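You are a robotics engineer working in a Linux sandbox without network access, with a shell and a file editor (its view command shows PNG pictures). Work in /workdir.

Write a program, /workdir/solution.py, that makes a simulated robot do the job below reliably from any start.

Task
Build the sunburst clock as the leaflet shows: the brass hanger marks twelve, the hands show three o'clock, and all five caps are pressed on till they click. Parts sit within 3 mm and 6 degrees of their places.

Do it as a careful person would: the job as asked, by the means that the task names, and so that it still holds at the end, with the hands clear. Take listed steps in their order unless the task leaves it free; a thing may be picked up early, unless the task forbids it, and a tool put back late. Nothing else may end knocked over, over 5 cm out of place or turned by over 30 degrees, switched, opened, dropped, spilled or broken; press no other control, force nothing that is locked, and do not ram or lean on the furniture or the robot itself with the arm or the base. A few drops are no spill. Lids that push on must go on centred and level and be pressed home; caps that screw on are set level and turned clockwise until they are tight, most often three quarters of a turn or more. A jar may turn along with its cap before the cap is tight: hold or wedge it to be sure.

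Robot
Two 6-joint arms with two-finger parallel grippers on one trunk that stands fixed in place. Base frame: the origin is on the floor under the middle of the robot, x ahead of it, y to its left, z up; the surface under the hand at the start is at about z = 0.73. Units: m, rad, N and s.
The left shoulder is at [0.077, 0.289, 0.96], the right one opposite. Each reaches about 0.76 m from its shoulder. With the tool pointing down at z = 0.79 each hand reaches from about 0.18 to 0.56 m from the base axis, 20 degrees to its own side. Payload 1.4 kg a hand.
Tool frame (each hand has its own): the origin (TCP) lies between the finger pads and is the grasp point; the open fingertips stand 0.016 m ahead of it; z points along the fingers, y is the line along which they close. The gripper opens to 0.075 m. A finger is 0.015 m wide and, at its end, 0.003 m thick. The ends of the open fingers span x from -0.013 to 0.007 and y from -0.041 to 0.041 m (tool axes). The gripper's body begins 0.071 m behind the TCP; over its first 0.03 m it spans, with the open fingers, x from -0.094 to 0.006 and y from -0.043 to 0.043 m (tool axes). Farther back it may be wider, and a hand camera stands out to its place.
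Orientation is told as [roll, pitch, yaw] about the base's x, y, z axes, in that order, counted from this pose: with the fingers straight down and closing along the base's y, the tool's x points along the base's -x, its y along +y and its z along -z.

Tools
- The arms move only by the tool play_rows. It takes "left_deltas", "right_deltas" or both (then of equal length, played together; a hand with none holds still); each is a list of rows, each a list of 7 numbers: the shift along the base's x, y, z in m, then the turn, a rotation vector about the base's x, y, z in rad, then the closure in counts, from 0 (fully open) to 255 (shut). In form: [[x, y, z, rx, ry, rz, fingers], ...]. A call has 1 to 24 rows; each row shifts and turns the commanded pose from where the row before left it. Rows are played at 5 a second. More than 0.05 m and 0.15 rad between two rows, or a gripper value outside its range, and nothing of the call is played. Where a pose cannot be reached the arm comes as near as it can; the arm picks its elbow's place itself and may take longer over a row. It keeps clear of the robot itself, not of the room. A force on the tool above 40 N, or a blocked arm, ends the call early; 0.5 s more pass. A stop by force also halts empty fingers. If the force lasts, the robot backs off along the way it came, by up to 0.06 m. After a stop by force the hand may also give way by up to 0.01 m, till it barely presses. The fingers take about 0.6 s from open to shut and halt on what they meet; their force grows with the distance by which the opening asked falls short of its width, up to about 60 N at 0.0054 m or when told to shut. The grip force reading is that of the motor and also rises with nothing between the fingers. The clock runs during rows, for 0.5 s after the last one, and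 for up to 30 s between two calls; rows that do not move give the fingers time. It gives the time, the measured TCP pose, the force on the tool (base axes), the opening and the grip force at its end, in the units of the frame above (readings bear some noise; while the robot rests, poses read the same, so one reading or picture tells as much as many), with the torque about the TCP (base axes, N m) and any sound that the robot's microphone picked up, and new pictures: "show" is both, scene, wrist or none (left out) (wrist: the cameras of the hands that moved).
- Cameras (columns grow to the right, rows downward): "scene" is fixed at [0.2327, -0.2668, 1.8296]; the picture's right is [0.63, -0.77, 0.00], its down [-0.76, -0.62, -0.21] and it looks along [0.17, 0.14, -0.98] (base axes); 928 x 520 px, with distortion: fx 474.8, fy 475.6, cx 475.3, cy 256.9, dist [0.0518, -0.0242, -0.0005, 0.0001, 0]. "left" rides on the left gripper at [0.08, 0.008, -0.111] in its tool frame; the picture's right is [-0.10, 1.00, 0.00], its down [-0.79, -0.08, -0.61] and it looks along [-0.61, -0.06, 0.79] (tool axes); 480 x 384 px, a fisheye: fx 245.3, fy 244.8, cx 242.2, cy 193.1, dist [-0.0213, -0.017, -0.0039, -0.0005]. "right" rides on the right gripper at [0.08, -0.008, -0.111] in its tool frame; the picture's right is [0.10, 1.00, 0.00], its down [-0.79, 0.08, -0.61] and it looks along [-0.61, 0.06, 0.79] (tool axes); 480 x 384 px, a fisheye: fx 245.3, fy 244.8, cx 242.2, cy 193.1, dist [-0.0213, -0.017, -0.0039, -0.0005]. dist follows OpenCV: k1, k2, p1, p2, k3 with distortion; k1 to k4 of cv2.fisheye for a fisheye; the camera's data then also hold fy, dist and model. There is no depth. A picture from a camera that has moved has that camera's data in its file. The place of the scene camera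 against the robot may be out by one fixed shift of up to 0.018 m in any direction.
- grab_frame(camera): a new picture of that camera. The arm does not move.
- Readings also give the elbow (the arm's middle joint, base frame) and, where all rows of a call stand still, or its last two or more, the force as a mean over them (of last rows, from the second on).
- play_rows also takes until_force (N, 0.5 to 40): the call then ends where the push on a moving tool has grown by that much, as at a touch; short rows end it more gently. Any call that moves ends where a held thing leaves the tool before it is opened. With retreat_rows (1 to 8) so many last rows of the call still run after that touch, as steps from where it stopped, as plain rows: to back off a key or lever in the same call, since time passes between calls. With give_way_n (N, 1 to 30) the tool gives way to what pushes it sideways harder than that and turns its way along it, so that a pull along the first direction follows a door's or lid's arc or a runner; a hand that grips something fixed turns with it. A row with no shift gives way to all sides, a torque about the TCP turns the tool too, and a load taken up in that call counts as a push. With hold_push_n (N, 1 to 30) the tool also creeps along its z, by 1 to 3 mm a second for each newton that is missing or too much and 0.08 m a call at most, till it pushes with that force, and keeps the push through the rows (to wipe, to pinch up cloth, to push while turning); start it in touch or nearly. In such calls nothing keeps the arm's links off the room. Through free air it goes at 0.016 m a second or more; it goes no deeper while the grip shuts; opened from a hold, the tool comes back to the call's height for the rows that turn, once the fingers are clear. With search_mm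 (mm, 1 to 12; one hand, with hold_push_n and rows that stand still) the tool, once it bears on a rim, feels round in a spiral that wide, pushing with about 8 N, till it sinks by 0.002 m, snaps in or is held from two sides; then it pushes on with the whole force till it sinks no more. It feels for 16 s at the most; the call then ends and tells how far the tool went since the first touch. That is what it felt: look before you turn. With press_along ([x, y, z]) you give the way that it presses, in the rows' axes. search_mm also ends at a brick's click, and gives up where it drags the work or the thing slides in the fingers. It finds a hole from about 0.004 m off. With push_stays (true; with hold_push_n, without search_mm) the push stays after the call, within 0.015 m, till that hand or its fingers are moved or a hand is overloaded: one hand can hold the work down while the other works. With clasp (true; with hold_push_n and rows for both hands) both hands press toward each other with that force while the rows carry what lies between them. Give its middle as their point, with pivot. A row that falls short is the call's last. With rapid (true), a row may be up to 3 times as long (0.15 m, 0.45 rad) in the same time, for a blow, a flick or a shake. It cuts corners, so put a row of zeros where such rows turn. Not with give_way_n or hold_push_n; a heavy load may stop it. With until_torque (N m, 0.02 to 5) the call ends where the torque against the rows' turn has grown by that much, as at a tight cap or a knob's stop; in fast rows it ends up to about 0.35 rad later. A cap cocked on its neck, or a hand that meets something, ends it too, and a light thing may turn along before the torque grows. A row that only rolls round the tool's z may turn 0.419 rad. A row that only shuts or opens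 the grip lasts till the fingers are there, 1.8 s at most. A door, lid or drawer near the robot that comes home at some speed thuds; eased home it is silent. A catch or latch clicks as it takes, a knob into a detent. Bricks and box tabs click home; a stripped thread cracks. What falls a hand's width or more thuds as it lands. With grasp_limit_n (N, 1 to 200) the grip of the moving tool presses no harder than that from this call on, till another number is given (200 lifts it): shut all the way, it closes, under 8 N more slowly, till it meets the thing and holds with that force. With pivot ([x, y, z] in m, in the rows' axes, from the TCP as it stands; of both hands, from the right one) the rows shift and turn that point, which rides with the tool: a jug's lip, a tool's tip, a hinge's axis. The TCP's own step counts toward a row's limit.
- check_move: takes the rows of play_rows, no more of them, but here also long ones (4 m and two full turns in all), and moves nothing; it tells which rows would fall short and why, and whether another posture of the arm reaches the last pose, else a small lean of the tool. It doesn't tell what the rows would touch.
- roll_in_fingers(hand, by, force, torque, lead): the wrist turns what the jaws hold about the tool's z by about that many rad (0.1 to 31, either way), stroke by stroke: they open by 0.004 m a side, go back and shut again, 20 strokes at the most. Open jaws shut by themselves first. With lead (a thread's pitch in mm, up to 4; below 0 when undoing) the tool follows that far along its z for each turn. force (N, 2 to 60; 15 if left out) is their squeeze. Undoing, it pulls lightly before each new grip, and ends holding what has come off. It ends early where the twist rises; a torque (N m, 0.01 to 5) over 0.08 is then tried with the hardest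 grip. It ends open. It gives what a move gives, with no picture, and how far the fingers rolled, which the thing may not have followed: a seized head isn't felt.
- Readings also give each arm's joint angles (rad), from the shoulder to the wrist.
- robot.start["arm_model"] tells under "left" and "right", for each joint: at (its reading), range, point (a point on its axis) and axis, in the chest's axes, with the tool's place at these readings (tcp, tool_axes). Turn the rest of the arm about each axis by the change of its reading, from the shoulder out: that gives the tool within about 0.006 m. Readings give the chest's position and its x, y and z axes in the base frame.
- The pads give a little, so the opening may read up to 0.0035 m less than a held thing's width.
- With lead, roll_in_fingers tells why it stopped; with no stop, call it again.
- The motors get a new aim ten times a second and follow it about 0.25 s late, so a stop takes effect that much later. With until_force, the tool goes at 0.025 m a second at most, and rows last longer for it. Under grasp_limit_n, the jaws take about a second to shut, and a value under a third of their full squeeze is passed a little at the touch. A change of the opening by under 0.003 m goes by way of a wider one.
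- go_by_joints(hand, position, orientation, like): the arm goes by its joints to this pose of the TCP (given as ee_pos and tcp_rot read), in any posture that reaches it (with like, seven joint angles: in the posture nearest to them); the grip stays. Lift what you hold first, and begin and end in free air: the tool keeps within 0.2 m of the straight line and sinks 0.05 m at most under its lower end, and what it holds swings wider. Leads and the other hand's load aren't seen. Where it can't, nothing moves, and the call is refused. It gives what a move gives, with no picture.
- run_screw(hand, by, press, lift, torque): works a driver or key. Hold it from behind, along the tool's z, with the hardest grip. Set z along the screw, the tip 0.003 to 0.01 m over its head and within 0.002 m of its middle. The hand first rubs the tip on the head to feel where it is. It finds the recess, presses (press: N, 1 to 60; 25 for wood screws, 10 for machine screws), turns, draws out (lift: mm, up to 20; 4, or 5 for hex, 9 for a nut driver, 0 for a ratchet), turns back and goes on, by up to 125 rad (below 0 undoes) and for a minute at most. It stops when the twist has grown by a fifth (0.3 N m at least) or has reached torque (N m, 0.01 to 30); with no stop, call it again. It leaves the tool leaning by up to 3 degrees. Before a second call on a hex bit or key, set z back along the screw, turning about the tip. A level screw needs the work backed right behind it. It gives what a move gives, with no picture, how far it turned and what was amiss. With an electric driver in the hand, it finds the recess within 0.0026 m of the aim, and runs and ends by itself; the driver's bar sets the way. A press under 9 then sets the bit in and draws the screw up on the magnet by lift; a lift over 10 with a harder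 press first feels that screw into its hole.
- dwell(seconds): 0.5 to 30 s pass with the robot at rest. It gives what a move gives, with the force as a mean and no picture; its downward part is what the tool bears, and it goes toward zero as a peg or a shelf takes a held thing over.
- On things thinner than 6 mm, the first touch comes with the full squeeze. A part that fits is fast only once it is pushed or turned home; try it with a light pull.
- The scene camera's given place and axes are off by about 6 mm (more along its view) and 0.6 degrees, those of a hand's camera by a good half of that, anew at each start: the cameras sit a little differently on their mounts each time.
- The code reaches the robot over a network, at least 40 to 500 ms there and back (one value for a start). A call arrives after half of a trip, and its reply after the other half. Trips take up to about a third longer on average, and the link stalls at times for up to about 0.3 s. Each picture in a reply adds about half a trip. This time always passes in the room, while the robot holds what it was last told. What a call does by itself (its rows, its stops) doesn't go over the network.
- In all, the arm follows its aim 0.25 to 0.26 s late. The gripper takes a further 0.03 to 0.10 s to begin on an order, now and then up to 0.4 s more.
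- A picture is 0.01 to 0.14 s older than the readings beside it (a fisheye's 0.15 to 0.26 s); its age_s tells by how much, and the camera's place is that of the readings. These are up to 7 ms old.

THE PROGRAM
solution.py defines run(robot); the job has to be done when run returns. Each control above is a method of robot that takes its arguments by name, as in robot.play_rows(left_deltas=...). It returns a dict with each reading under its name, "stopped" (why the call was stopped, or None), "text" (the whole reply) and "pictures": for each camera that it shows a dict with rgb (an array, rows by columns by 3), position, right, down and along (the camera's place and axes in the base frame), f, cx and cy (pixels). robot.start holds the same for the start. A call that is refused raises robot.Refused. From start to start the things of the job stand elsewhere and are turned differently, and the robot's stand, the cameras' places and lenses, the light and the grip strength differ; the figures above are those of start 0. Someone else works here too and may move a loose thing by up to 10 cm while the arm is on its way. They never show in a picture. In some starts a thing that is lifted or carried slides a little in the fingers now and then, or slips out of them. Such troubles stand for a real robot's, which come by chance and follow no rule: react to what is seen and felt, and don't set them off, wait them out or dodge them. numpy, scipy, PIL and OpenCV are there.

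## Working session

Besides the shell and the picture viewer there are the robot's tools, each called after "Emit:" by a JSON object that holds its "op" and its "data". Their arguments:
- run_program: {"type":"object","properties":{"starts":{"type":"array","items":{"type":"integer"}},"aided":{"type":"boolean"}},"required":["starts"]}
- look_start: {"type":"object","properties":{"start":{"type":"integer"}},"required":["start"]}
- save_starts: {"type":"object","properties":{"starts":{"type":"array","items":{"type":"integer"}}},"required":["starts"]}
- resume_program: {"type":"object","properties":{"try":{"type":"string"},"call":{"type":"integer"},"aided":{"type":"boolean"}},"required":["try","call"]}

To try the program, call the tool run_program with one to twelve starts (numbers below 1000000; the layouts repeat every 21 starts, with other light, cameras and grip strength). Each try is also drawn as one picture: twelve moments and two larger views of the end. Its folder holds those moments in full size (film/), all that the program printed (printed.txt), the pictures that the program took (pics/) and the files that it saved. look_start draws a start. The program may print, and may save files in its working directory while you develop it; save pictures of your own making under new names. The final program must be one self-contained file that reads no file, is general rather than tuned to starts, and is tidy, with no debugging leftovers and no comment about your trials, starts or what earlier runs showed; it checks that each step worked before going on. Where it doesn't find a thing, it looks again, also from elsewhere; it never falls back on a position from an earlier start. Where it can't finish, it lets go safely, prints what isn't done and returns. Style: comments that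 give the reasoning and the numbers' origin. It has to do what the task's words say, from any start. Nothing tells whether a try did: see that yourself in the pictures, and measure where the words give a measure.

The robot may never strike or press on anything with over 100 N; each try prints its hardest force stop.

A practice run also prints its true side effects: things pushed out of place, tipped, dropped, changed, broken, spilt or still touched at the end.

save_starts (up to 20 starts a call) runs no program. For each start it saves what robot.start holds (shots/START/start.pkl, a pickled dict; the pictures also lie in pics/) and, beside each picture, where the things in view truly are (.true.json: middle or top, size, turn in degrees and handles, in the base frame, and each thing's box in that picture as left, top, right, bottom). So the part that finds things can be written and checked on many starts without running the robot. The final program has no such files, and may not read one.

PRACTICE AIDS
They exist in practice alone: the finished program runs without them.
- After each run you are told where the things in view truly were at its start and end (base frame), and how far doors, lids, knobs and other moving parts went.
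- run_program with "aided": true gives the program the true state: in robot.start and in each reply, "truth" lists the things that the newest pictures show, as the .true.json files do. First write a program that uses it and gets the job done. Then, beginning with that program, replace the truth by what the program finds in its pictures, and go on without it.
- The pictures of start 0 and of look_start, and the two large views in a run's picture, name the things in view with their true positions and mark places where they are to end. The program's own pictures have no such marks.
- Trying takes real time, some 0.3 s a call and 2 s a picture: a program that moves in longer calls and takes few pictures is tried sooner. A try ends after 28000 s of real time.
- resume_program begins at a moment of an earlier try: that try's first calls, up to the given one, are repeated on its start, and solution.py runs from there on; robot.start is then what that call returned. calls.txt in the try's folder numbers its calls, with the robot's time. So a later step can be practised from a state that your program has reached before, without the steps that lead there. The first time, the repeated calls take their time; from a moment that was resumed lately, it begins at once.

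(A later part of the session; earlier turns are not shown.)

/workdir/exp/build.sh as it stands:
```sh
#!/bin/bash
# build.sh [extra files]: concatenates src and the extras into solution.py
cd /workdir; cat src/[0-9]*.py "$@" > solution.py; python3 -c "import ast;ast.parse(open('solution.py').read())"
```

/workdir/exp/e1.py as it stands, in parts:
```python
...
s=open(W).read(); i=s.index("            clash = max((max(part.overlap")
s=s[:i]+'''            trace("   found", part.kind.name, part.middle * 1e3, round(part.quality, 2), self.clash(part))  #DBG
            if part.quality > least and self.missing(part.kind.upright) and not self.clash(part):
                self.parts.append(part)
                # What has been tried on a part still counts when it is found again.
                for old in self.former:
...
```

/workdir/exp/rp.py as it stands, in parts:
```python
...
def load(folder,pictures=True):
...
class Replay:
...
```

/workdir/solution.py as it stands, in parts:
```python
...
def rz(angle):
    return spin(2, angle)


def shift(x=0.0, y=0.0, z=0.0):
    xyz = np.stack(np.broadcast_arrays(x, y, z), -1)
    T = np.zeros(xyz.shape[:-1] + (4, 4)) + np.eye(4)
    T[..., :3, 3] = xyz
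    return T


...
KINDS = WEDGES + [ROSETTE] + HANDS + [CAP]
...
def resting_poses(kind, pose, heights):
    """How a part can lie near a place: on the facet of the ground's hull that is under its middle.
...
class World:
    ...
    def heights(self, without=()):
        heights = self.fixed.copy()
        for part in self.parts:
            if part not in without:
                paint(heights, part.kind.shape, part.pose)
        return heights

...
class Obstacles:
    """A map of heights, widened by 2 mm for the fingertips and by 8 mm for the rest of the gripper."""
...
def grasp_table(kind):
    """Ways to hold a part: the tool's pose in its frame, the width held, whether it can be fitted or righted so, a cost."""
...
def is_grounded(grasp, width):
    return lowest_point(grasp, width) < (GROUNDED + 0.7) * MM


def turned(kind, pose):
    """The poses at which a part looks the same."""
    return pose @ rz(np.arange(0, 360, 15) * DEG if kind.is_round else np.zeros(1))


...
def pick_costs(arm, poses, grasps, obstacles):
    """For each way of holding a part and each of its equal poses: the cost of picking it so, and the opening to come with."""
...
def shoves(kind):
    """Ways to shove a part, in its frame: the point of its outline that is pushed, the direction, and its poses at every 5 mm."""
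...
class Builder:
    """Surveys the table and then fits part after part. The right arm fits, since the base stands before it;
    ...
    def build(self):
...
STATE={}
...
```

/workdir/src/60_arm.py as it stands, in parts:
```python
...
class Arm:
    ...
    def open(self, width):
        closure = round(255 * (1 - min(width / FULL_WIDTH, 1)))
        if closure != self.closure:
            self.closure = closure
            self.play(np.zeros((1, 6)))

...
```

```bash
cd /workdir; W=175 exp/lg.sh 027_start235 775 9999 "PICK|SHOVE|TROUB|LAY|FIT|DONE|gripped|no longer"; echo; W=175 exp/lg.sh 027_start235 0 500 "PICK|SHOVE|TROUB" | grep -n "SHOVE\|TROUB"; cat src/70_grasps.py | sed -n 40,194p
```

```text
775|1625 SHOVE walnut [686.4 -81.7 737.1] right risk 7.56 gain -5.09 [3.9 129.9 0 ] 11.0 lean 50.0 2.27
784|1652 SHOVE walnut [710.2 32 736.9] left risk inf gain 13.45 [-51.5 119.4 0 ] 6.0 lean 55.0 3.97
801|1700 SHOVE walnut [706.3 35.5 736.3] left risk inf gain 14.02 [-48.1 43.7 0 ] 6.0 lean 55.0 7.22
810|1726 PICK walnut [669.5 88.3 736.9] left cost 9.74 risk 5.74 lean 45.0 turn 0.0 z 1.5 w 34.0 48.0
814|1736 no longer fits
814|1736 PICK walnut [673.5 80.7 741.8] left cost 7.14 risk 3.14 lean 40.0 turn -10.0 z 1.5 w 45.4 59.4
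817|1742 SHOVE walnut [691.6 57.2 736.3] right risk 9.09 gain 7.68 [-34.3 72.3 0 ] 11.0 lean 55.0 5.99
828|1772 SHOVE walnut [671.9 130.5 737.4] left risk 7.74 gain 5.65 [-14.2 -4.9 0 ] 11.0 lean 35.0 1.22
840|1806 PICK walnut [659.2 125.5 737.5] left cost 6.18 risk 2.18 lean 45.0 turn -10.0 z 1.5 w 45.4 59.4
844|1816 no longer fits
844|1816 PICK walnut [658.1 126.3 737.3] left cost 9.73 risk 5.73 lean 29.6 turn -20.0 z 1.46 w 37.53 51.53
852|1832 gripped 30.8 [1.3 0.4 0.6]
854|1834 TROUBLE the walnut was left behind
857|1838 PICK cap [591.4 203.5 744.8] left cost 4.38 risk 0.38 lean 22.0 turn 15.0 z 1.5 w 13.0 27.0
864|1852 gripped 13.9 [-5.5 -0.2 -0.4]
866|1853 LAY cap [400 0 739] cost 1.47 onward 10.0 spare 61.95
872|1866 PICK walnut [664 113.8 736.3] left cost 7.59 risk 3.59 lean 45.0 turn -10.0 z 1.5 w 45.4 59.4
879|1879 gripped 45.4 [-4.3 0.2 -0.3]
881|1881 LAY walnut [440 -20 739] cost 3.85 onward 2.08 spare 19.1
882|1883 TROUBLE the left arm: stopped in row 1 (left hand): the held thing left the tool; the commanded pose is now the measured one
887|1889 SHOVE walnut [679.6 95.9 737.4] left risk 6.14 gain 5.16 [-34 8.4 0 ] 11.0 lean 50.0 1.89
896|1913 PICK walnut [648.2 102.5 737.3] left cost 5.37 risk 1.37 lean 40.0 turn -10.0 z 1.5 w 45.4 59.4
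904|1930 gripped 45.6 [-5.4 0.9 0 ]
905|1933 TROUBLE the left arm: stopped in row 5 (left hand): the held thing left the tool; the commanded pose is now the measured one
910|1939 PICK walnut [662.8 84.2 737.9] left cost 5.69 risk 1.69 lean 40.0 turn -10.0 z 1.5 w 45.4 59.4
918|1953 gripped 44.6 [-2.9 0.9 0.5]
920|1956 LAY walnut [440 -20 739] cost 3.81 onward 2.08 spare 19.1
926|1968 PICK walnut [439.8 -18.5 745.5] right cost 2.79 risk 1.01 direct fine lean 11.0 turn 0.0 z 6.7 w 43.0 57.0
936|1990 gripped 40.5 [1.5 0.9 1.1]
938|1993 LAY walnut [440 -20 739] cost 3.42 onward 2.1 spare 19.1

5:144|285 SHOVE padauk [684 -478.8 736.1] right risk 6.94 gain 5.74 [-23.6 25.9 0 ] 11.0 lean 45.0 1.81
10:248|495 TROUBLE the right arm: stopped in row 2 (right hand): the held thing left the tool; the commanded pose is now the measured one
12:265|525 TROUBLE the right arm can't get there


def pinch(lean, side=0.0):
    """The tool with the middle of its fingertips at the origin, closing along y and leaning towards x."""
    return rx(side) @ ry(-lean) @ DOWN @ shift(-MM, 0, -FINGER_TIP)


def tipped(kind, in_hand):
    """A held part's orientation once the tool has gone from one end of its lean to the other: by up to 79 degrees for a cap,
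    and by 108 for a wedge, which then stands on its point and keeps the gripper off the ground."""
    leans_out = inverse(in_hand)[2, 0] < 0
    return pinch((-63 if kind.upright in WEDGES else -34 if leans_out else 45) * DEG) @ in_hand


Grasps = namedtuple("Grasps", "pose width fine cost")
LEANS = (-26, -15, -11, -7, -4, 0, 4, 7, 11, 15, 22, 28, 34, 40, 45)
GROUNDED = 1.5  # mm; a grasp planned this low is made with the fingertips resting on the ground, so that height errors don't count


def grasp_table(kind):
    """Ways to hold a part: the tool's pose in its frame, the width held, whether it can be fitted or righted so, a cost."""
    # Each way: where along the part, the fingertips' height, the turn against the part (degrees), fine, cost.
    is_wedge = kind.upright in WEDGES
    if is_wedge:
        # Maple and walnut are taken near their top, so that the fingers stay above their neighbours on the clock.
        ways = [(-7, z, 0, True, cost) for z, cost in ([(5, 0)] if kind is PADAUK else [(8, 0), (6.7, 0.3)]) + [(10, 0.5)]]
        if kind is not kind.upright:
            ways = [(3, GROUNDED, 0, True, 0)]
        # Gripped askew by 30 degrees, a wedge jams between the pads' slanted edges and is squeezed out.
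        ways += [(x, z, turn, False, abs(x + 4) / 40 + (z > GROUNDED) + (turn / 20) ** 2) for x in (5, -4, -14, -26)
                 for z in (GROUNDED, 6) for turn in (0, 10, -10, 20, -20)]
    elif kind in HANDS:
        # Turned further than 30 degrees the fingers come over the blade, which is 2 mm high.
        ways = [(0, 3 if abs(turn) < 40 else 4.5, turn, abs(turn) < 40, abs(turn) / 40) for turn in range(-75, 91, 15)]
    elif kind is LYING_CAP:
        ways = [(0, GROUNDED, turn, turn == 0, abs(turn) / 20) for turn in (0, 20, -20, 70, -70, 90)]
    elif kind is UPTURNED_CAP:
        ways = [(0, GROUNDED, 0, True, 0)]
    else:
        ways = [(0, 3.2, 0, True, 0), (0, GROUNDED, 0, False, 0)]
    pad = np.array([(x, 0, z) for z in np.arange(16, -11, -0.5) * MM
                    for x in np.linspace(np.interp(z, FINGER[::-1, 0], FINGER[::-1, 1]), FINGER_BACK, 17)])
    rows = []
    for (x, z, turn, fine, cost), flip, lean in product(ways, [0] if kind.is_round else [0, 180], LEANS):
        if abs(lean) in (4, 11) and not (fine and is_wedge):
            continue
        frame = shift(x * MM) @ rz((turn + flip) * DEG)
        touching = apply(pinch(lean * DEG), pad)
        lift = z * MM - touching[:, 2].min()
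        touching = (touching + (0, 0, lift))[touching[:, 2] + lift < kind.height]
        # The pads, which may lean, are set with the middle of what touches at the chosen place.
        along = (touching[:, 0].min() + touching[:, 0].max()) / 2 * (is_wedge or kind is kind.upright and abs(lean) > 25)
        solid = apply(inverse(frame), kind.tops[kind.tops[:, 2] > z * MM])
        across = solid[abs(solid[:, 0]) < np.ptp(touching[:, 0]) / 2, 1]
        width = np.ptp(across) + MM
        # A wedge is pinched only where the pads end towards its wide end. Held by less than 3 mm there, it is squeezed out.
        outward = touching[:, 0] * np.cos(flip * DEG)
        shortfall = max(0, 4.4 - (kind.height - touching[outward > outward.max() - 5 * MM, 2].min()) / MM) * is_wedge
        for side in (0,) if fine and is_wedge else (0, -10, 10):
            pose = frame @ shift(-along, (across.min() + across.max()) / 2, lift + (width / 2 + 0.002) * abs(np.sin(side * DEG))) \
                @ pinch(lean * DEG, side * DEG)
            depth = kind.height - touching[abs(touching[:, 0] - along) < 3 * MM, 2].min(initial=1) - width * abs(np.sin(side * DEG))
            if kind is kind.upright:
                # A shallow grip, or one that has to press, holds only with the fingers nearly upright.
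                most = 15 if fine and kind in (*INLAYS, CAP) else 30
                suits, price = abs(lean) <= most, (lean / 45) ** 2 if z == GROUNDED else (lean / 30) ** 2 + 1.5 * (abs(lean) == most)
            elif is_wedge:
                # Only fingers that lean fully, from the wide end's side, can tip a wedge far enough.
                suits, price = lean == max(LEANS) and flip == 180, (lean / 45) ** 2
            else:
                # Tipped by 70 degrees or less, a cap comes to rest on its shoulder or falls back.
                suits = not -25 < lean < 35 and tipped(kind, inverse(pose))[2, :3] @ kind.crown > kind.crown[2] + 0.5
                price = 2 * (suits and lean < 45)
            if width < FULL_WIDTH - 8 * MM and depth > 2 * MM and shortfall < 1.4:
                price += cost + abs(side) / 7 + max(2 * shortfall, 4 - depth / MM)
                # Fingers that lean far lose a wedge unless they take it level and near its middle;
                # from its point's side they also have to be low and straight.
                price += 4 * (is_wedge and lean > 30 and (x < -10 or side != 0 or flip == 0 and (z > GROUNDED or abs(turn) > 10)))
                rows.append((pose, width, fine and side == 0 and suits, price))
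    return Grasps(*map(np.array, zip(*rows)))


def is_grounded(grasp, width):
    return lowest_point(grasp, width) < (GROUNDED + 0.7) * MM


def turned(kind, pose):
    """The poses at which a part looks the same."""
    return pose @ rz(np.arange(0, 360, 15) * DEG if kind.is_round else np.zeros(1))


def effort(arm, tools, rise, care=0.3):
    """A cost for reaching poses of the tool and for rising from them. It grows towards the joints' limits and the trunk,
    and, by the care that the work needs, as the elbow stretches: the tool's height then scatters more and more."""
    q = arm.joints(tools)
    margin = np.minimum(arm.chain.margin(q), arm.chain.margin(arm.joints(shift(z=rise) @ tools)))
    # The robot keeps camera, gripper and wrist 0.18 m ahead of its middle, and the camera off the forearm.
    ends = apply(tools, np.array([(0.09, 0, -0.111), (-0.1, 0, -0.09), -arm.chain.tcp]))
    margin = np.minimum(margin, 5 * np.maximum(ends[..., 0] - 0.195, abs(ends[..., 1]) - 0.36).min(-1))
    margin = np.minimum(margin, 2.8 - q[..., 2] + q[..., 3])
    scatter = (0.6 / np.sin(np.clip(q[..., 2], 0.2, np.pi / 2))) ** 4
    folded = 8 * np.maximum(q[..., 2] - 2.2, 0)  # the forearm nears the trunk
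    return np.where(margin > 0.02, 0.08 / (np.maximum(margin, 0) + 0.03) + np.minimum(care * scatter, 6) + folded, np.inf)


def pick_costs(arm, poses, grasps, obstacles):
    """For each way of holding a part and each of its equal poses: the cost of picking it so, and the opening to come with."""
    tools = poses @ grasps.pose[:, None]
    grounded = is_grounded(grasps.pose, grasps.width)[:, None]
    cost = effort(arm, tools, 15 * MM, np.where(grounded, 0.1, np.where(grasps.fine[:, None], 1.5, 0.3))) + grasps.cost[:, None]
    ok = np.isfinite(cost)
    tools[..., 2, 3] += 2 * MM * grounded  # the ground is no obstacle to these, even if the part seems a little lower than it is
    tools, width = tools[ok], np.broadcast_to(grasps.width[:, None], ok.shape)[ok]
    extra, opening = np.full(len(tools), np.inf), np.zeros(cost.shape)
    closes = obstacles.room(tools, width) > 0
    # A wide opening and room beside the fingers forgive more.
    for gap, tips, price in ((3.5 * MM, obstacles.near, 1.6), (3.5 * MM, obstacles.wider, 0.8), (7 * MM, obstacles.wider, 0)):
        wide = np.minimum(width + 2 * gap, FULL_WIDTH)
        fits = closes & (obstacles.room(tools, wide, tips) > 0)
        extra[fits] = price
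        opening[ok] = np.where(fits, wide, opening[ok])
    cost[ok] += extra
    return cost, opening


def place_costs(arm, poses, in_hand, width, obstacles, rise, care):
    """The cost of leaving a part at poses (second axis), for each way it is held (first axis)."""
    tools = poses @ inverse(in_hand)[:, None]
    cost = effort(arm, tools, rise, care)
    ok = np.isfinite(cost)
    width = np.broadcast_to(np.reshape(width, (-1, 1)), ok.shape)[ok]
    cost[ok] += np.where(np.minimum(obstacles.room(tools[ok], width), obstacles.room(tools[ok], width + 8 * MM)) > 0, 0, np.inf)
    return cost


def shoves(kind):
    """Ways to shove a part, in its frame: the point of its outline that is pushed, the direction, and its poses at every 5 mm."""
    ways = [(kind.middle, shift(*step), 27) for step in circle(5 * MM, 16)]
    # Pushed near one end, a wedge turns about the other.
    ways += [(np.array([x, 0]), shift(pivot) @ rz(sign * 5 * MM / (x - pivot)) @ shift(-pivot), 16)
             for x, pivot in np.array([(-42, 17), (8, -60)]) * MM for sign in (1, -1) if kind.upright in WEDGES]
    for start, step, count in ways:
        direction = unit(apply(step, np.r_[start, 0])[:2] - start)
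        line = start - np.arange(80)[:, None] * MM * direction
        yield line[kind.shape.top(line) > 0][-1], direction, np.array([np.linalg.matrix_power(step, n) for n in range(count)])


def touch_poses(arm, point):
    """Poses at which the shut fingertips touch a level surface at a point, with a cost that grows with their lean."""
    lean, roll = np.array(list(product(range(0, 60, 5), range(-90, 91, 30)))).T * DEG
    outward = point[:2] - arm.chain.root[:2]
    tools = rz(np.arctan2(outward[1], outward[0])) @ ry(-lean) @ rz(roll) @ DOWN
    tips = apply(tools, GRIPPER[GRIPPER[:, 2] == GRIPPER[:, 2].max(), :3])
    lowest = np.exp(-(tips[..., 2:] - tips[..., 2:].min(1, keepdims=True)) / (0.3 * MM))
    return shift(*(point - (tips * lowest).sum(1) / lowest.sum(1)).T) @ tools, (lean / 0.7) ** 2
```

View /workdir/runs/027_start235/film/00_0s.png

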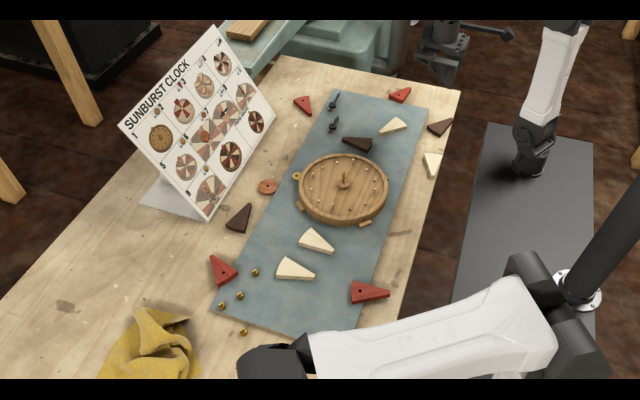

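```bash
cd /workdir; python3 - <<'E'
import glob,re
for f in sorted(glob.glob('runs/02[3457]_*/log.txt')):
    seq=[];out=[]
    for l in open(f):
        w=l.replace('[',' ').replace(']',' ').split()
        if len(w)<2: continue
        if w[1]=='SHOVE':
            r=w[w.index('risk')+1]
            if not seq: seq=[w[2][:3]+'(%s,%s)'%(w[3].split('.')[0],w[4].split('.')[0])]
            seq.append('S'+r[:3])
        elif w[1]=='PICK' and (seq or float(w[w.index('risk')+1])>5): seq.append('P%.0f'%float(w[w.index('risk')+1]))
        elif w[1]=='TROUBLE' and seq: seq.append('!')
        elif w[1] in('FIT',) and seq: out.append(' '.join(seq)); seq=[]
    if seq: out.append(' '.join(seq))
    n=int(f.split('start')[1].split('/')[0])
    if out: print(f[5:8],n,'L%d'%(n%21),' | '.join(out)[:260])
E
cat exp/rl.py; cat exp/rp.py | head -60; cat exp/dv.py | head -30; sed -n '/^def resting_poses/,/^def /p' src/50_world.py; sed -n 1,39p src/70_grasps.py
```

```text
023 0 L0 pad(wedge,680) S8.3 S6.9 P2 ! Sinf Sinf Sinf Sinf Sinf Sinf Sinf Sinf Sinf Sinf Sinf Sinf Sinf Sinf Sinf Sinf Sinf Sinf ! ! ! ! ! ! ! ! ! ! ! !
023 10 L10 pad(wedge,685) Sinf P4 P1 P2
023 12 L12 pad(wedge,665) S9.0 Sinf P3 S6.5 P5 ! Sinf P3 P4 S7.5 S7.6 Sinf S9.5 S10. S10. Sinf Sinf ! Sinf Sinf Sinf Sinf Sinf Sinf Sinf Sinf Sinf Sinf ! Sinf Sinf ! Sinf ! Sinf ! Sinf Sinf Sinf
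023 15 L15 pad(wedge,690) Sinf Sinf Sinf P2 P0
023 16 L16 map(wedge,679) Sinf P3 P0 | map(wedge,565) Sinf ! ! P1 Sinf P0 P1 | cap(376,-282) Sinf P3 P0 P1 P1 P3 P4 P1 P1 P0 P1 P1 Sinf
023 19 L19 map(wedge,551) Sinf P1 Sinf P1 P3 P4 Sinf S8.4 Sinf Sinf P1 P0 ! P2 ! Sinf P0 Sinf Sinf P0 ! P0 ! P3 ! P2 Sinf P1 !
023 5 L5 map(wedge,688) Sinf Sinf S8.1 P4 ! S8.3 S10. P1 P1
023 6 L6 pad(wedge,661) Sinf Sinf P5 ! P4 Sinf Sinf Sinf Sinf Sinf Sinf Sinf Sinf P2 P1 | map(wedge,656) Sinf P2 P1
024 210 L0 pad(wedge,682) S8.4 S6.8 P2 P1
024 211 L1 pad(wedge,707) Sinf Sinf Sinf Sinf ! Sinf Sinf S7.0 S6.7 S6.0 P6 P1 | wal(wedge,664) S11. S8.7 S7.2 P2 S9.8 P2 ! P1 P1 | P5 ! P5 ! P6 ! S6.0 ! P4 ! P4 ! P5 ! P6 ! S6.0 ! S6.0 ! S6.0 P2 ! P3 ! P3 ! P4 !
024 212 L2 map(wedge,662) S8.3 P2 ! P4 P3 P0
024 214 L4 pad(wedge,681) S7.8 P1 P2 P1 | wal(wedge,667) Sinf S9.2 P2 P5 P1 | ros(649,-140) Sinf P3 P3 Sinf P3 P2 P0
024 215 L5 map(wedge,685) Sinf Sinf P1 P1 | upt(cap,634) Sinf P1 P0 P0 P0
024 216 L6 pad(wedge,660) Sinf Sinf S9.1 S7.6 S6.1 P2 P1 | map(wedge,657) Sinf P2 P1
024 217 L7 P5 P1 | map(wedge,668) Sinf Sinf P1 P1
024 218 L8 pad(wedge,688) S6.4 P2 P1 | map(wedge,649) Sinf Sinf P1 P1 | ros(668,-585) Sinf P1 P4 P0 | cap(330,-176) Sinf P1 P3 P3 ! P3 ! P4 ! P5 P1 P2 P1 P4 Sinf P5 S6.6 P1 P2 ! P2 ! P3 ! P3 S10. P1 P2 P2 P4 ! P3 P2 P4 P1 Sinf Sinf
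024 219 L9 P5 ! P6 P1 | P5 P0 P0
024 220 L10 pad(wedge,683) S12. S7.0 S11. Sinf S8.0 ! S8.0 P2 P0 ! P0
024 221 L11 pad(wedge,662) S7.7 P2 P1 | map(wedge,663) Sinf P2 P1
025 222 L12 pad(wedge,665) S9.7 S7.5 S7.5 ! Sinf ! Sinf S7.0 Sinf P1 P0 | map(wedge,675) S9.4 S8.5 S8.5 P4 ! S6.0 S7.3 P1 P0 | wal(wedge,657) S8.8 P4 P3 P6 ! P6 P5 P1
025 223 L13 P6 P1 P0
025 225 L15 pad(wedge,693) Sinf S8.8 P2 ! P1 S6.2 P0 ! P1 ! P2 P2 P1
025 226 L16 map(wedge,681) S11. P2 P1
025 228 L18 map(wedge,732) Sinf ! Sinf P0 P0
025 229 L19 wal(wedge,642) Sinf Sinf P1 P1 | ros(740,-444) Sinf P1 P0
025 231 L0 pad(wedge,683) S8.5 S7.1 P6 P1 | cap(629,-44) Sinf P1 P0
025 232 L1 pad(wedge,710) Sinf P7 P1 | map(wedge,380) Sinf P2 P2 P0 P0 P1
025 233 L2 map(wedge,661) S9.0 P2 P0
027 235 L4 pad(wedge,684) S6.9 P1 P0 | wal(wedge,663) S13. S9.4 Sinf P7 S8.8 Sinf S10. Sinf Sinf P7 ! P9 S13. Sinf S8.2 Sinf S10. Sinf S10. Sinf Sinf P8 ! P9 Sinf S8.8 Sinf P8 ! S9.3 Sinf S8.7 S7.5 Sinf Sinf P6 P3 S9.0 S7.7 P2 P6 ! P0 P4 ! S6.1 P1 ! P2 P1
027 236 L5 map(wedge,687) Sinf Sinf P2 P1
027 237 L6 pad(wedge,662) Sinf Sinf S6.8 P6 P1 | map(wedge,657) Sinf P2 P1 ! P2
027 238 L7 P6 P1 | map(wedge,664) Sinf P1 P1
027 239 L8 pad(wedge,686) S6.4 P2 P1 | map(wedge,647) Sinf Sinf Sinf P4 P1
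027 241 L10 pad(wedge,685) Sinf P7 ! S8.0 S6.6 P6 P0
027 242 L11 pad(wedge,662) S8.5 P2 ! P3 P0 | map(wedge,662) Sinf P2 P1 | P5 | lyi(cap,316) S7.5 P3
027 243 L12 pad(wedge,664) Sinf S7.6 S7.5 P2 P1 | map(wedge,677) S10. S7.1 P4 ! P1 P0 | wal(wedge,656) S8.8 P5 ! S7.5 P3 P1
027 245 L14 ros(667,-117) S6.2 P2 P0
# rl.py RUN last_call [calls to pickle...] : replays a run with its own solution; prints failed looks; pickles (builder, view) at the given looks
import sys,os,importlib.util,pickle,numpy as np,cv2,rp
cv2.setNumThreads(1)
run,last=sys.argv[1],int(sys.argv[2]); keep=set(map(int,sys.argv[3:]))
spec=importlib.util.spec_from_file_location('solution',f'/workdir/runs/{run}/solution.py'); S=importlib.util.module_from_spec(spec); sys.modules['solution']=S; spec.loader.exec_module(S)
R=rp.Replay('/workdir/runs/'+run); S.STATE['robot']=R; R.L=R.L[:last+1]
fe=S.fit_edges; got=[]
def fit_edges(view,shape,pose,cov,*a,**k):
    f=fe(view,shape,pose,cov,*a,**k); got.append((f,pose,cov)); del got[:-1]; return f
S.fit_edges=fit_edges
learn=S.Calibration.learn
def learn2(self,view,shape,place,blockers=()):
    if R.calls in keep:
        arms=B.arms; robots=[a.robot for a in arms]
        for a in arms: a.robot=None
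        t,B.tables=B.tables,None
        pickle.dump((B,view,blockers),open(f'/tmp/st/{run}_{R.calls}.pkl','wb')); B.tables=t
        for a,r in zip(arms,robots): a.robot=r
    r=learn(self,view,shape,place,blockers); f,p,c=got[-1]; s=S.difference(f.pose,p)
    if r is None and R.calls>46 and f.count>0:
        T=self.tool(view.q); print(run[9:],R.calls,'n',f.count,'sup %.2f chi %d'%(f.support,s@np.linalg.solve(c,s)),(S.difference(p@S.inverse(f.pose)@T,T)*S.SC).round(1),'at',(T[:3,3]*1e3).round(),'load' if B.load else '',flush=True)
    return r
S.Calibration.learn=learn2; S.print=lambda *a,**k:0
B=S.Builder(R)
try: B.build()
except (rp.End,SystemExit) as e: print(run,'end',R.calls,e)
import pickle,glob,cv2,numpy as np,os
def load(folder,pictures=True):
    L=[]; f=open(folder+'/log.pkl','rb')
    while True:
        try: L.append(pickle.load(f))
        except EOFError: break
    if pictures:
        files=sorted(glob.glob(folder+'/pics/*.png')); by={}
        for n in files:
            im=cv2.imread(n)[:,:,::-1].copy(); by[int(im.sum())]=(im,n)
        for _,_,r in L:
            if isinstance(r,dict):
                for p in r['pictures'].values(): p['rgb'],p['file']=by.get(p['rgb'],(None,None))
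    return L
class End(BaseException): pass
class Replay:
    class Refused(Exception): pass
    def __init__(s,folder):
        s.L=load(folder); s.start=s.L[0][2]; s.calls=0; s.truth=s.start.get('truth'); s.clock=0
    def __getattr__(s,name):
        def call(**kw):
            s.calls+=1
            if s.calls>=len(s.L): raise End('log ends')
            n,k,r=s.L[s.calls]
            if n!=name or ('show' in k)!=('show' in kw): raise End(f'call {s.calls}: {name} {list(kw)} but log has {n} {list(k)}')
            if isinstance(r,str): raise s.Refused(r)
            s.truth=r.get('truth') or s.truth; s.clock=r.get('clock',s.clock)
            return r
        return call
import sys,os; sys.path[:0]=['/workdir','/workdir/exp']
from solution import *
import rp,pickle,time
np.set_printoptions(precision=2,suppress=True,linewidth=190)
def reading(d,side):
    r=d[side+'_tcp_rot']; return shift(*d[side+'_ee_pos'])@rz(r[2])@ry(r[1])@rx(r[0])@DOWN
def campose(p):
    u,_,vt=np.linalg.svd(np.array([p['right'],p['down'],p['along']],float).T); T=shift(*p['position']); T[:3,:3]=u@vt; return T
def draw(view,items,sc=3,mask=True,blockers=(),gamma=1):
    im=cv2.resize(np.ascontiguousarray(view.rgb[:,:,::-1]),None,fx=sc,fy=sc,interpolation=cv2.INTER_CUBIC)
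    if gamma!=1: im=(255*(im/255.)**gamma).astype(np.uint8)
    if mask:
        m=cv2.resize(view.free.astype(np.uint8),None,fx=sc,fy=sc,interpolation=cv2.INTER_NEAREST)
        im[m!=cv2.erode(m,np.ones((3,3)))]=(255,0,255)
    for sh,T in items:
        for u in view.outline(sh,T,blockers)[1]: cv2.circle(im,tuple(np.round(((u+.5)*sc-.5)*8).astype(int).tolist()),7,(0,255,0),-1,cv2.LINE_AA,3)
    return im
def crop(im,view,point,half,sc):
    u=(view.project(np.array(point))*sc).astype(int); im=cv2.copyMakeBorder(im,half,half,half,half,0); u=np.clip(u,0,[im.shape[1]-2*half,im.shape[0]-2*half])
    return im[u[1]:u[1]+2*half,u[0]:u[0]+2*half].copy()
def sheet(name,ims,cols):
    ims=list(ims)
    while len(ims)%cols: ims.append(ims[0]*0)
    cv2.imwrite('/workdir/view/'+name+'.png',np.vstack([np.hstack(ims[i:i+cols]) for i in range(0,len(ims),cols)]))
def label(im,t):
    cv2.putText(im,str(t),(4,14),0,.5,(0,0,0),3); cv2.putText(im,str(t),(4,14),0,.5,(0,255,255),1); return im
LM=board_shape()+base_shape()+pins_shape()
np.set_printoptions(precision=2,suppress=True,linewidth=190)
def views(folder,side='right',n0=6):
    L=rp.load('/workdir/runs/'+folder); st=L[0][2]
def resting_poses(kind, pose, heights):
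    """How a part can lie near a place: on the facet of the ground's hull that is under its middle.

    Close to a step the middle may be on either side, so the facets 8 mm round it count as well.
    """
    level = shift(*pose[:2, 3]) @ rz(heading(pose))
    ground = np.c_[kind.footprint, heights[cells(apply(level, at_height(kind.footprint, 0)))]]
    planes = ConvexHull(np.vstack([ground, np.r_[kind.middle, 0]])).equations
    planes = planes[planes[:, 2] > 0.5]
    poses = []
    for point in kind.middle + np.vstack([(0, 0), circle(min(8 * MM, kind.radius / 3), 6)]) if len(planes) else []:
        z = -(planes[:, :2] @ point + planes[:, 3]) / planes[:, 2]
        normal, along = planes[z.argmin(), :3], np.cross((0, 1, 0), planes[z.argmin(), :3])
        tilted = shift(*point, z.min())
        tilted[:3, :3] = np.c_[unit(along), np.cross(normal, unit(along)), normal]
        tilted = level @ tilted @ shift(*-point)
        if all(norm(tilted[:3, 2] - other[:3, 2]) > 3 * DEG for other in poses):
            poses.append(tilted)
    return poses


# ---------------------------------------------------------------- finding things

# Tints and their spread, as those of the kinds; shadows spread the brightness.
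SURROUNDINGS = {"board": ((0, 0, -0.1), (0.035, 0.03, 0.3)), "table": ((0.17, -0.19, 0.08), (0.03, 0.035, 0.2)),
                "base": ((0.24, -0.30, 0), (0.04, 0.05, 0.3)), "paper": ((0.06, -0.03, 0.2), (0.035, 0.04, 0.2)),
                "gleam": ((0.2, -0.75, 0.1), (0.05, 0.12, 0.25))}


def likeness(colours):


# ---------------------------------------------------------------- grasps

def gripper_points():
    """Points on the gripper's outside: x, y, z, the share of the opening that adds to y, and the room asked for."""
    depths = np.array([16, 12, 8, 4.4, -3, -10, -16, -23, -31, -40, -47, -54]) * MM
    front, inner, outer = (np.interp(-depths, -FINGER[:, 0], FINGER[:, k]) for k in (1, 2, 3))
    room = np.interp(-depths, [-0.005, 0.03], [1.2 * MM, 6 * MM])
    finger = [np.c_[x, side * y, depths, np.full(12, side / 2), room] for side in (1, -1)
              for x, y in ((front, inner), (front, outer), (np.full(12, FINGER_BACK), outer), (front / 2 + 0.003, outer))]
    body = [(x, y, z, 0, 0.008) for x in np.linspace(-0.094, 0.006, 5) for y in (-0.043, 0, 0.043) for z in (-0.071, -0.11)]
    ball = [(x, y, np.cos(angle)) for angle in np.array([35, 65, 95]) * DEG for x, y in circle(np.sin(angle), 8)] + [(0, 0, 1)]
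    camera = [(*np.array([0.083, 0, -0.116]) + 0.028 * np.array(point), 0, 0.004) for point in ball]
    bracket = [(x, y, -0.1, 0, 0.02) for x in (0.025, 0.045) for y in (-0.012, 0.012)]
    return np.vstack(finger + [body, camera, bracket])


GRIPPER = gripper_points()


def lowest_point(tool, width):
    local = GRIPPER[:, :3] + np.multiply.outer(width, GRIPPER[:, 3])[..., None] * (0, 1, 0)
    return apply(tool, local)[..., 2].min(-1)


class Obstacles:
    """A map of heights, widened by 2 mm for the fingertips and by 8 mm for the rest of the gripper."""

    def __init__(self, heights):
        self.near, self.wider, self.far = (cv2.dilate(heights, disc(by * MM)) for by in (2, 4, 8))

    def room(self, tools, width, tips=None):
        """Height to spare under the gripper at each pose of the tool."""
        local = GRIPPER[:, :3] + np.multiply.outer(width, GRIPPER[:, 3])[..., None] * (0, 1, 0)
        points = apply(tools, local)
        at = cells(points)
        below = np.where(GRIPPER[:, 2] > 0, (self.near if tips is None else tips)[at], self.far[at])
        return (points[..., 2] - below - GRIPPER[:, 4]).min(-1)
```

```bash
cd /workdir/exp; mkdir -p /tmp/sv; cat > sv.py <<'E'
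# sv.py RUN : replays a run and pickles the builder at every shove
import sys,os,importlib.util,pickle,numpy as np,cv2,rp,re
cv2.setNumThreads(1)
run=sys.argv[1]
last=max(int(l.split('|')[0]) for l in open(f'/workdir/runs/{run}/log.txt') if ' SHOVE ' in l)
if len(sys.argv)>2: last=min(last,int(sys.argv[2]))
spec=importlib.util.spec_from_file_location('solution',f'/workdir/runs/{run}/solution.py'); S=importlib.util.module_from_spec(spec); sys.modules['solution']=S; spec.loader.exec_module(S)
R=rp.Replay('/workdir/runs/'+run); S.STATE['robot']=R; R.L=R.L[:last+1]
shove=S.Builder.shove
def shove2(B,part,risk):
    robots=[a.robot for a in B.arms]
    for a in B.arms: a.robot=None
    t,B.tables=B.tables,None
    names=[p.kind.name for p in B.world.parts]
    pickle.dump((B,B.world.parts.index(part),names,risk),open(f'/tmp/sv/{run[9:]}_{R.calls:04d}.pkl','wb')); B.tables=t
    for a,r in zip(B.arms,robots): a.robot=r
    return shove(B,part,risk)
S.Builder.shove=shove2; S.print=lambda *a,**k:0
B=S.Builder(R)
try: B.build()
except (rp.End,SystemExit) as e: print(run,'end',R.calls,last,e)
E
export OMP_NUM_THREADS=1; time (printf "%s\n" "027_start235 780" 027_start236 027_start237 027_start238 027_start239 027_start241 "027_start242 600" "027_start243" | xargs -P2 -L1 python3 sv.py 2>&1 | tail -12); ls /tmp/sv; du -sh /tmp/sv; sed -n '/^class Kind/,/^PADAUK/p' ../src/35_models.py
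```

```text
027_start236 end 344 343 log ends
027_start237 end 328 327 log ends
027_start235 end 781 780 log ends
027_start238 end 397 396 log ends
027_start241 end 193 192 log ends
027_start239 end 377 376 log ends
027_start242 end 601 600 log ends
027_start243 end 608 607 log ends
017_start24.pkl
017_start45.pkl
017_start66.pkl
019_start1.pkl
019_start10.pkl
019_start12.pkl
019_start16.pkl
019_start19.pkl
019_start2.pkl
019_start24.pkl
019_start3.pkl
019_start4.pkl
019_start5.pkl
019_start7.pkl
019_start9.pkl
020_start10.pkl
020_start12.pkl
020_start16.pkl
020_start19.pkl
020_start2.pkl
020_start3.pkl
020_start4.pkl
020_start5.pkl
020_start6.pkl
020_start7.pkl
020_start8.pkl
020_start9.pkl
021_start111.pkl
021_start27.pkl
021_start48.pkl
021_start6.pkl
021_start69.pkl
021_start90.pkl
022_start0.pkl
022_start11.pkl
022_start13.pkl
022_start14.pkl
022_start15.pkl
022_start17.pkl
022_start20.pkl
022_start5.pkl
022_start9.pkl
235_0144.pkl
235_0561.pkl
235_0572.pkl
235_0579.pkl
235_0590.pkl
235_0593.pkl
235_0596.pkl
235_0604.pkl
235_0611.pkl
235_0620.pkl
235_0629.pkl
235_0640.pkl
235_0643.pkl
235_0647.pkl
235_0653.pkl
235_0662.pkl
235_0671.pkl
235_0679.pkl
235_0682.pkl
235_0684.pkl
235_0692.pkl
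235_0700.pkl
235_0711.pkl
235_0718.pkl
235_0729.pkl
235_0738.pkl
235_0746.pkl
235_0756.pkl
235_0759.pkl
235_0766.pkl
235_0775.pkl
236_0334.pkl
236_0343.pkl
237_0123.pkl
237_0131.pkl
237_0139.pkl
237_0327.pkl
238_0396.pkl
239_0132.pkl
239_0363.pkl
239_0367.pkl
239_0376.pkl
241_0166.pkl
241_0174.pkl
241_0186.pkl
241_0192.pkl
242_0149.pkl
242_0359.pkl
243_0149.pkl
243_0157.pkl
243_0165.pkl
243_0369.pkl
243_0379.pkl
243_0584.pkl
243_0607.pkl
1.1G	/tmp/sv
class Kind:
    """A kind of part in one posture. Its tint is that of its top against the board's, with the tint's spread:
    log red/green, log blue/green and log brightness. `upright` is the same part the right way up, and
    `crown` the direction in which that one's top points here."""

    def __init__(self, name, count, shape, tint, is_round=False, upright=None, crown=(0, 0, 1)):
        self.name, self.count, self.shape, self.tint, self.is_round = name, count, shape, tint, is_round
        self.upright, self.crown, self.postures = upright or self, np.array(crown), []
        self.upright.postures.append(self)
        self.corners = np.vstack(shape.solids)
        self.height = self.corners[:, 2].max()
        grid = np.mgrid[-72:73:1.5, -30:31:1.5].reshape(2, -1).T * MM
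        self.footprint = grid[shape.top(grid) > 0]
        self.tops = np.c_[self.footprint, shape.top(self.footprint)]
        self.middle = np.average(self.footprint, 0, self.tops[:, 2])
        self.radius = norm(self.footprint - self.middle).max()


PADAUK = Kind("padauk wedge", 4, wedge_shape() + bore(3, WEDGE_THICK / MM), ((0.70, -0.16, -0.5), (0.1, 0.06, 0.35)))
real	2m14.466s
user	4m12.053s
sys	0m3.596s
```

```bash
cd /workdir; exp/build.sh exp/dbg.py; cd exp; cat > sb.py <<'E'
from dv import *
import solution as S
cv2.setNumThreads(1)
K={k.name:k for u in KINDS for k in u.postures}
TABLES={}
class T(dict):
    def __missing__(s,k): s[k]=grasp_table(k); return s[k]
TABLES=T()
def state(name):
    B,i,names,risk=pickle.load(open(f'/tmp/sv/{name}.pkl','rb'))
    for p,n in zip(B.world.parts,names): p.kind=K[n]
    B.tables=TABLES; return B,B.world.parts[i],risk
E
cat > t1.py <<'E'
from sb import *
B,part,risk=state('235_0561'); kind=part.kind; tab=B.tables[kind]
print(len(tab.cost),[(c,(tab.cost<c).sum()) for c in(1,2,3,4,5)])
h=B.world.heights([part]); ob=Obstacles(h)
t=time.time(); 
for a in B.arms: pick_costs(a,turned(kind,part.pose),tab,ob)
print('pick',time.time()-t)
t=time.time(); resting_poses(kind,part.pose,h); print('rest',time.time()-t)
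t=time.time(); list(shoves(kind)); print('shoves',time.time()-t)
B.push_along=lambda *a:0; S.trace=print
t=time.time(); B.shove(part,risk); print('shove',time.time()-t)
# which grasps are ever the best beyond the board?
rng=np.random.default_rng(0); import collections; C=collections.Counter(); vals=[]
for _ in range(500):
    p=shift(rng.uniform(.6,.74),rng.uniform(-.6,.2))@rz(rng.uniform(0,7)); p=resting_poses(kind,p,B.world.ground)[0]
    c=np.min([pick_costs(a,p[None],tab,Obstacles(B.world.ground) if _==0 else OB)[0][:,0] for a in B.arms if (OB:=Obstacles(B.world.ground) if _==0 else OB)],0) if 0 else None
    if _==0: OB=Obstacles(B.world.ground)
    c=np.min([pick_costs(a,p[None],tab,OB)[0][:,0] for a in B.arms],0); vals.append(c)
vals=np.array(vals); best=vals.min(1); g=best<5; print(g.sum())
gr=is_grounded(tab.pose,tab.width)
for name,m in dict(c2=tab.cost<2,c15=tab.cost<1.5,c3=tab.cost<3,g2=(tab.cost<2)&gr,g25=(tab.cost<2.5)&gr,g3=(tab.cost<3)&gr).items():
    print(name,m.sum(),(vals[g][:,m].min(1)<5).sum())
E
OMP_NUM_THREADS=1 python3 t1.py
```

```text
1702 [(1, np.int64(187)), (2, np.int64(497)), (3, np.int64(868)), (4, np.int64(1146)), (5, np.int64(1268))]
pick 0.03490138053894043
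rest 0.0013270378112792969
shoves 0.0037441253662109375
SHOVE walnut wedge [663.06 -19.05 736.26] right risk 13.77131182045358 gain 4.2149877854445705 [  0.15 -45.     0.  ] 11.0 lean 45.0 1.8380060162507366
shove 1.731529951095581
212
c2 497 196
c15 334 186
c3 868 210
g2 364 196
g25 504 209
g3 589 210
```

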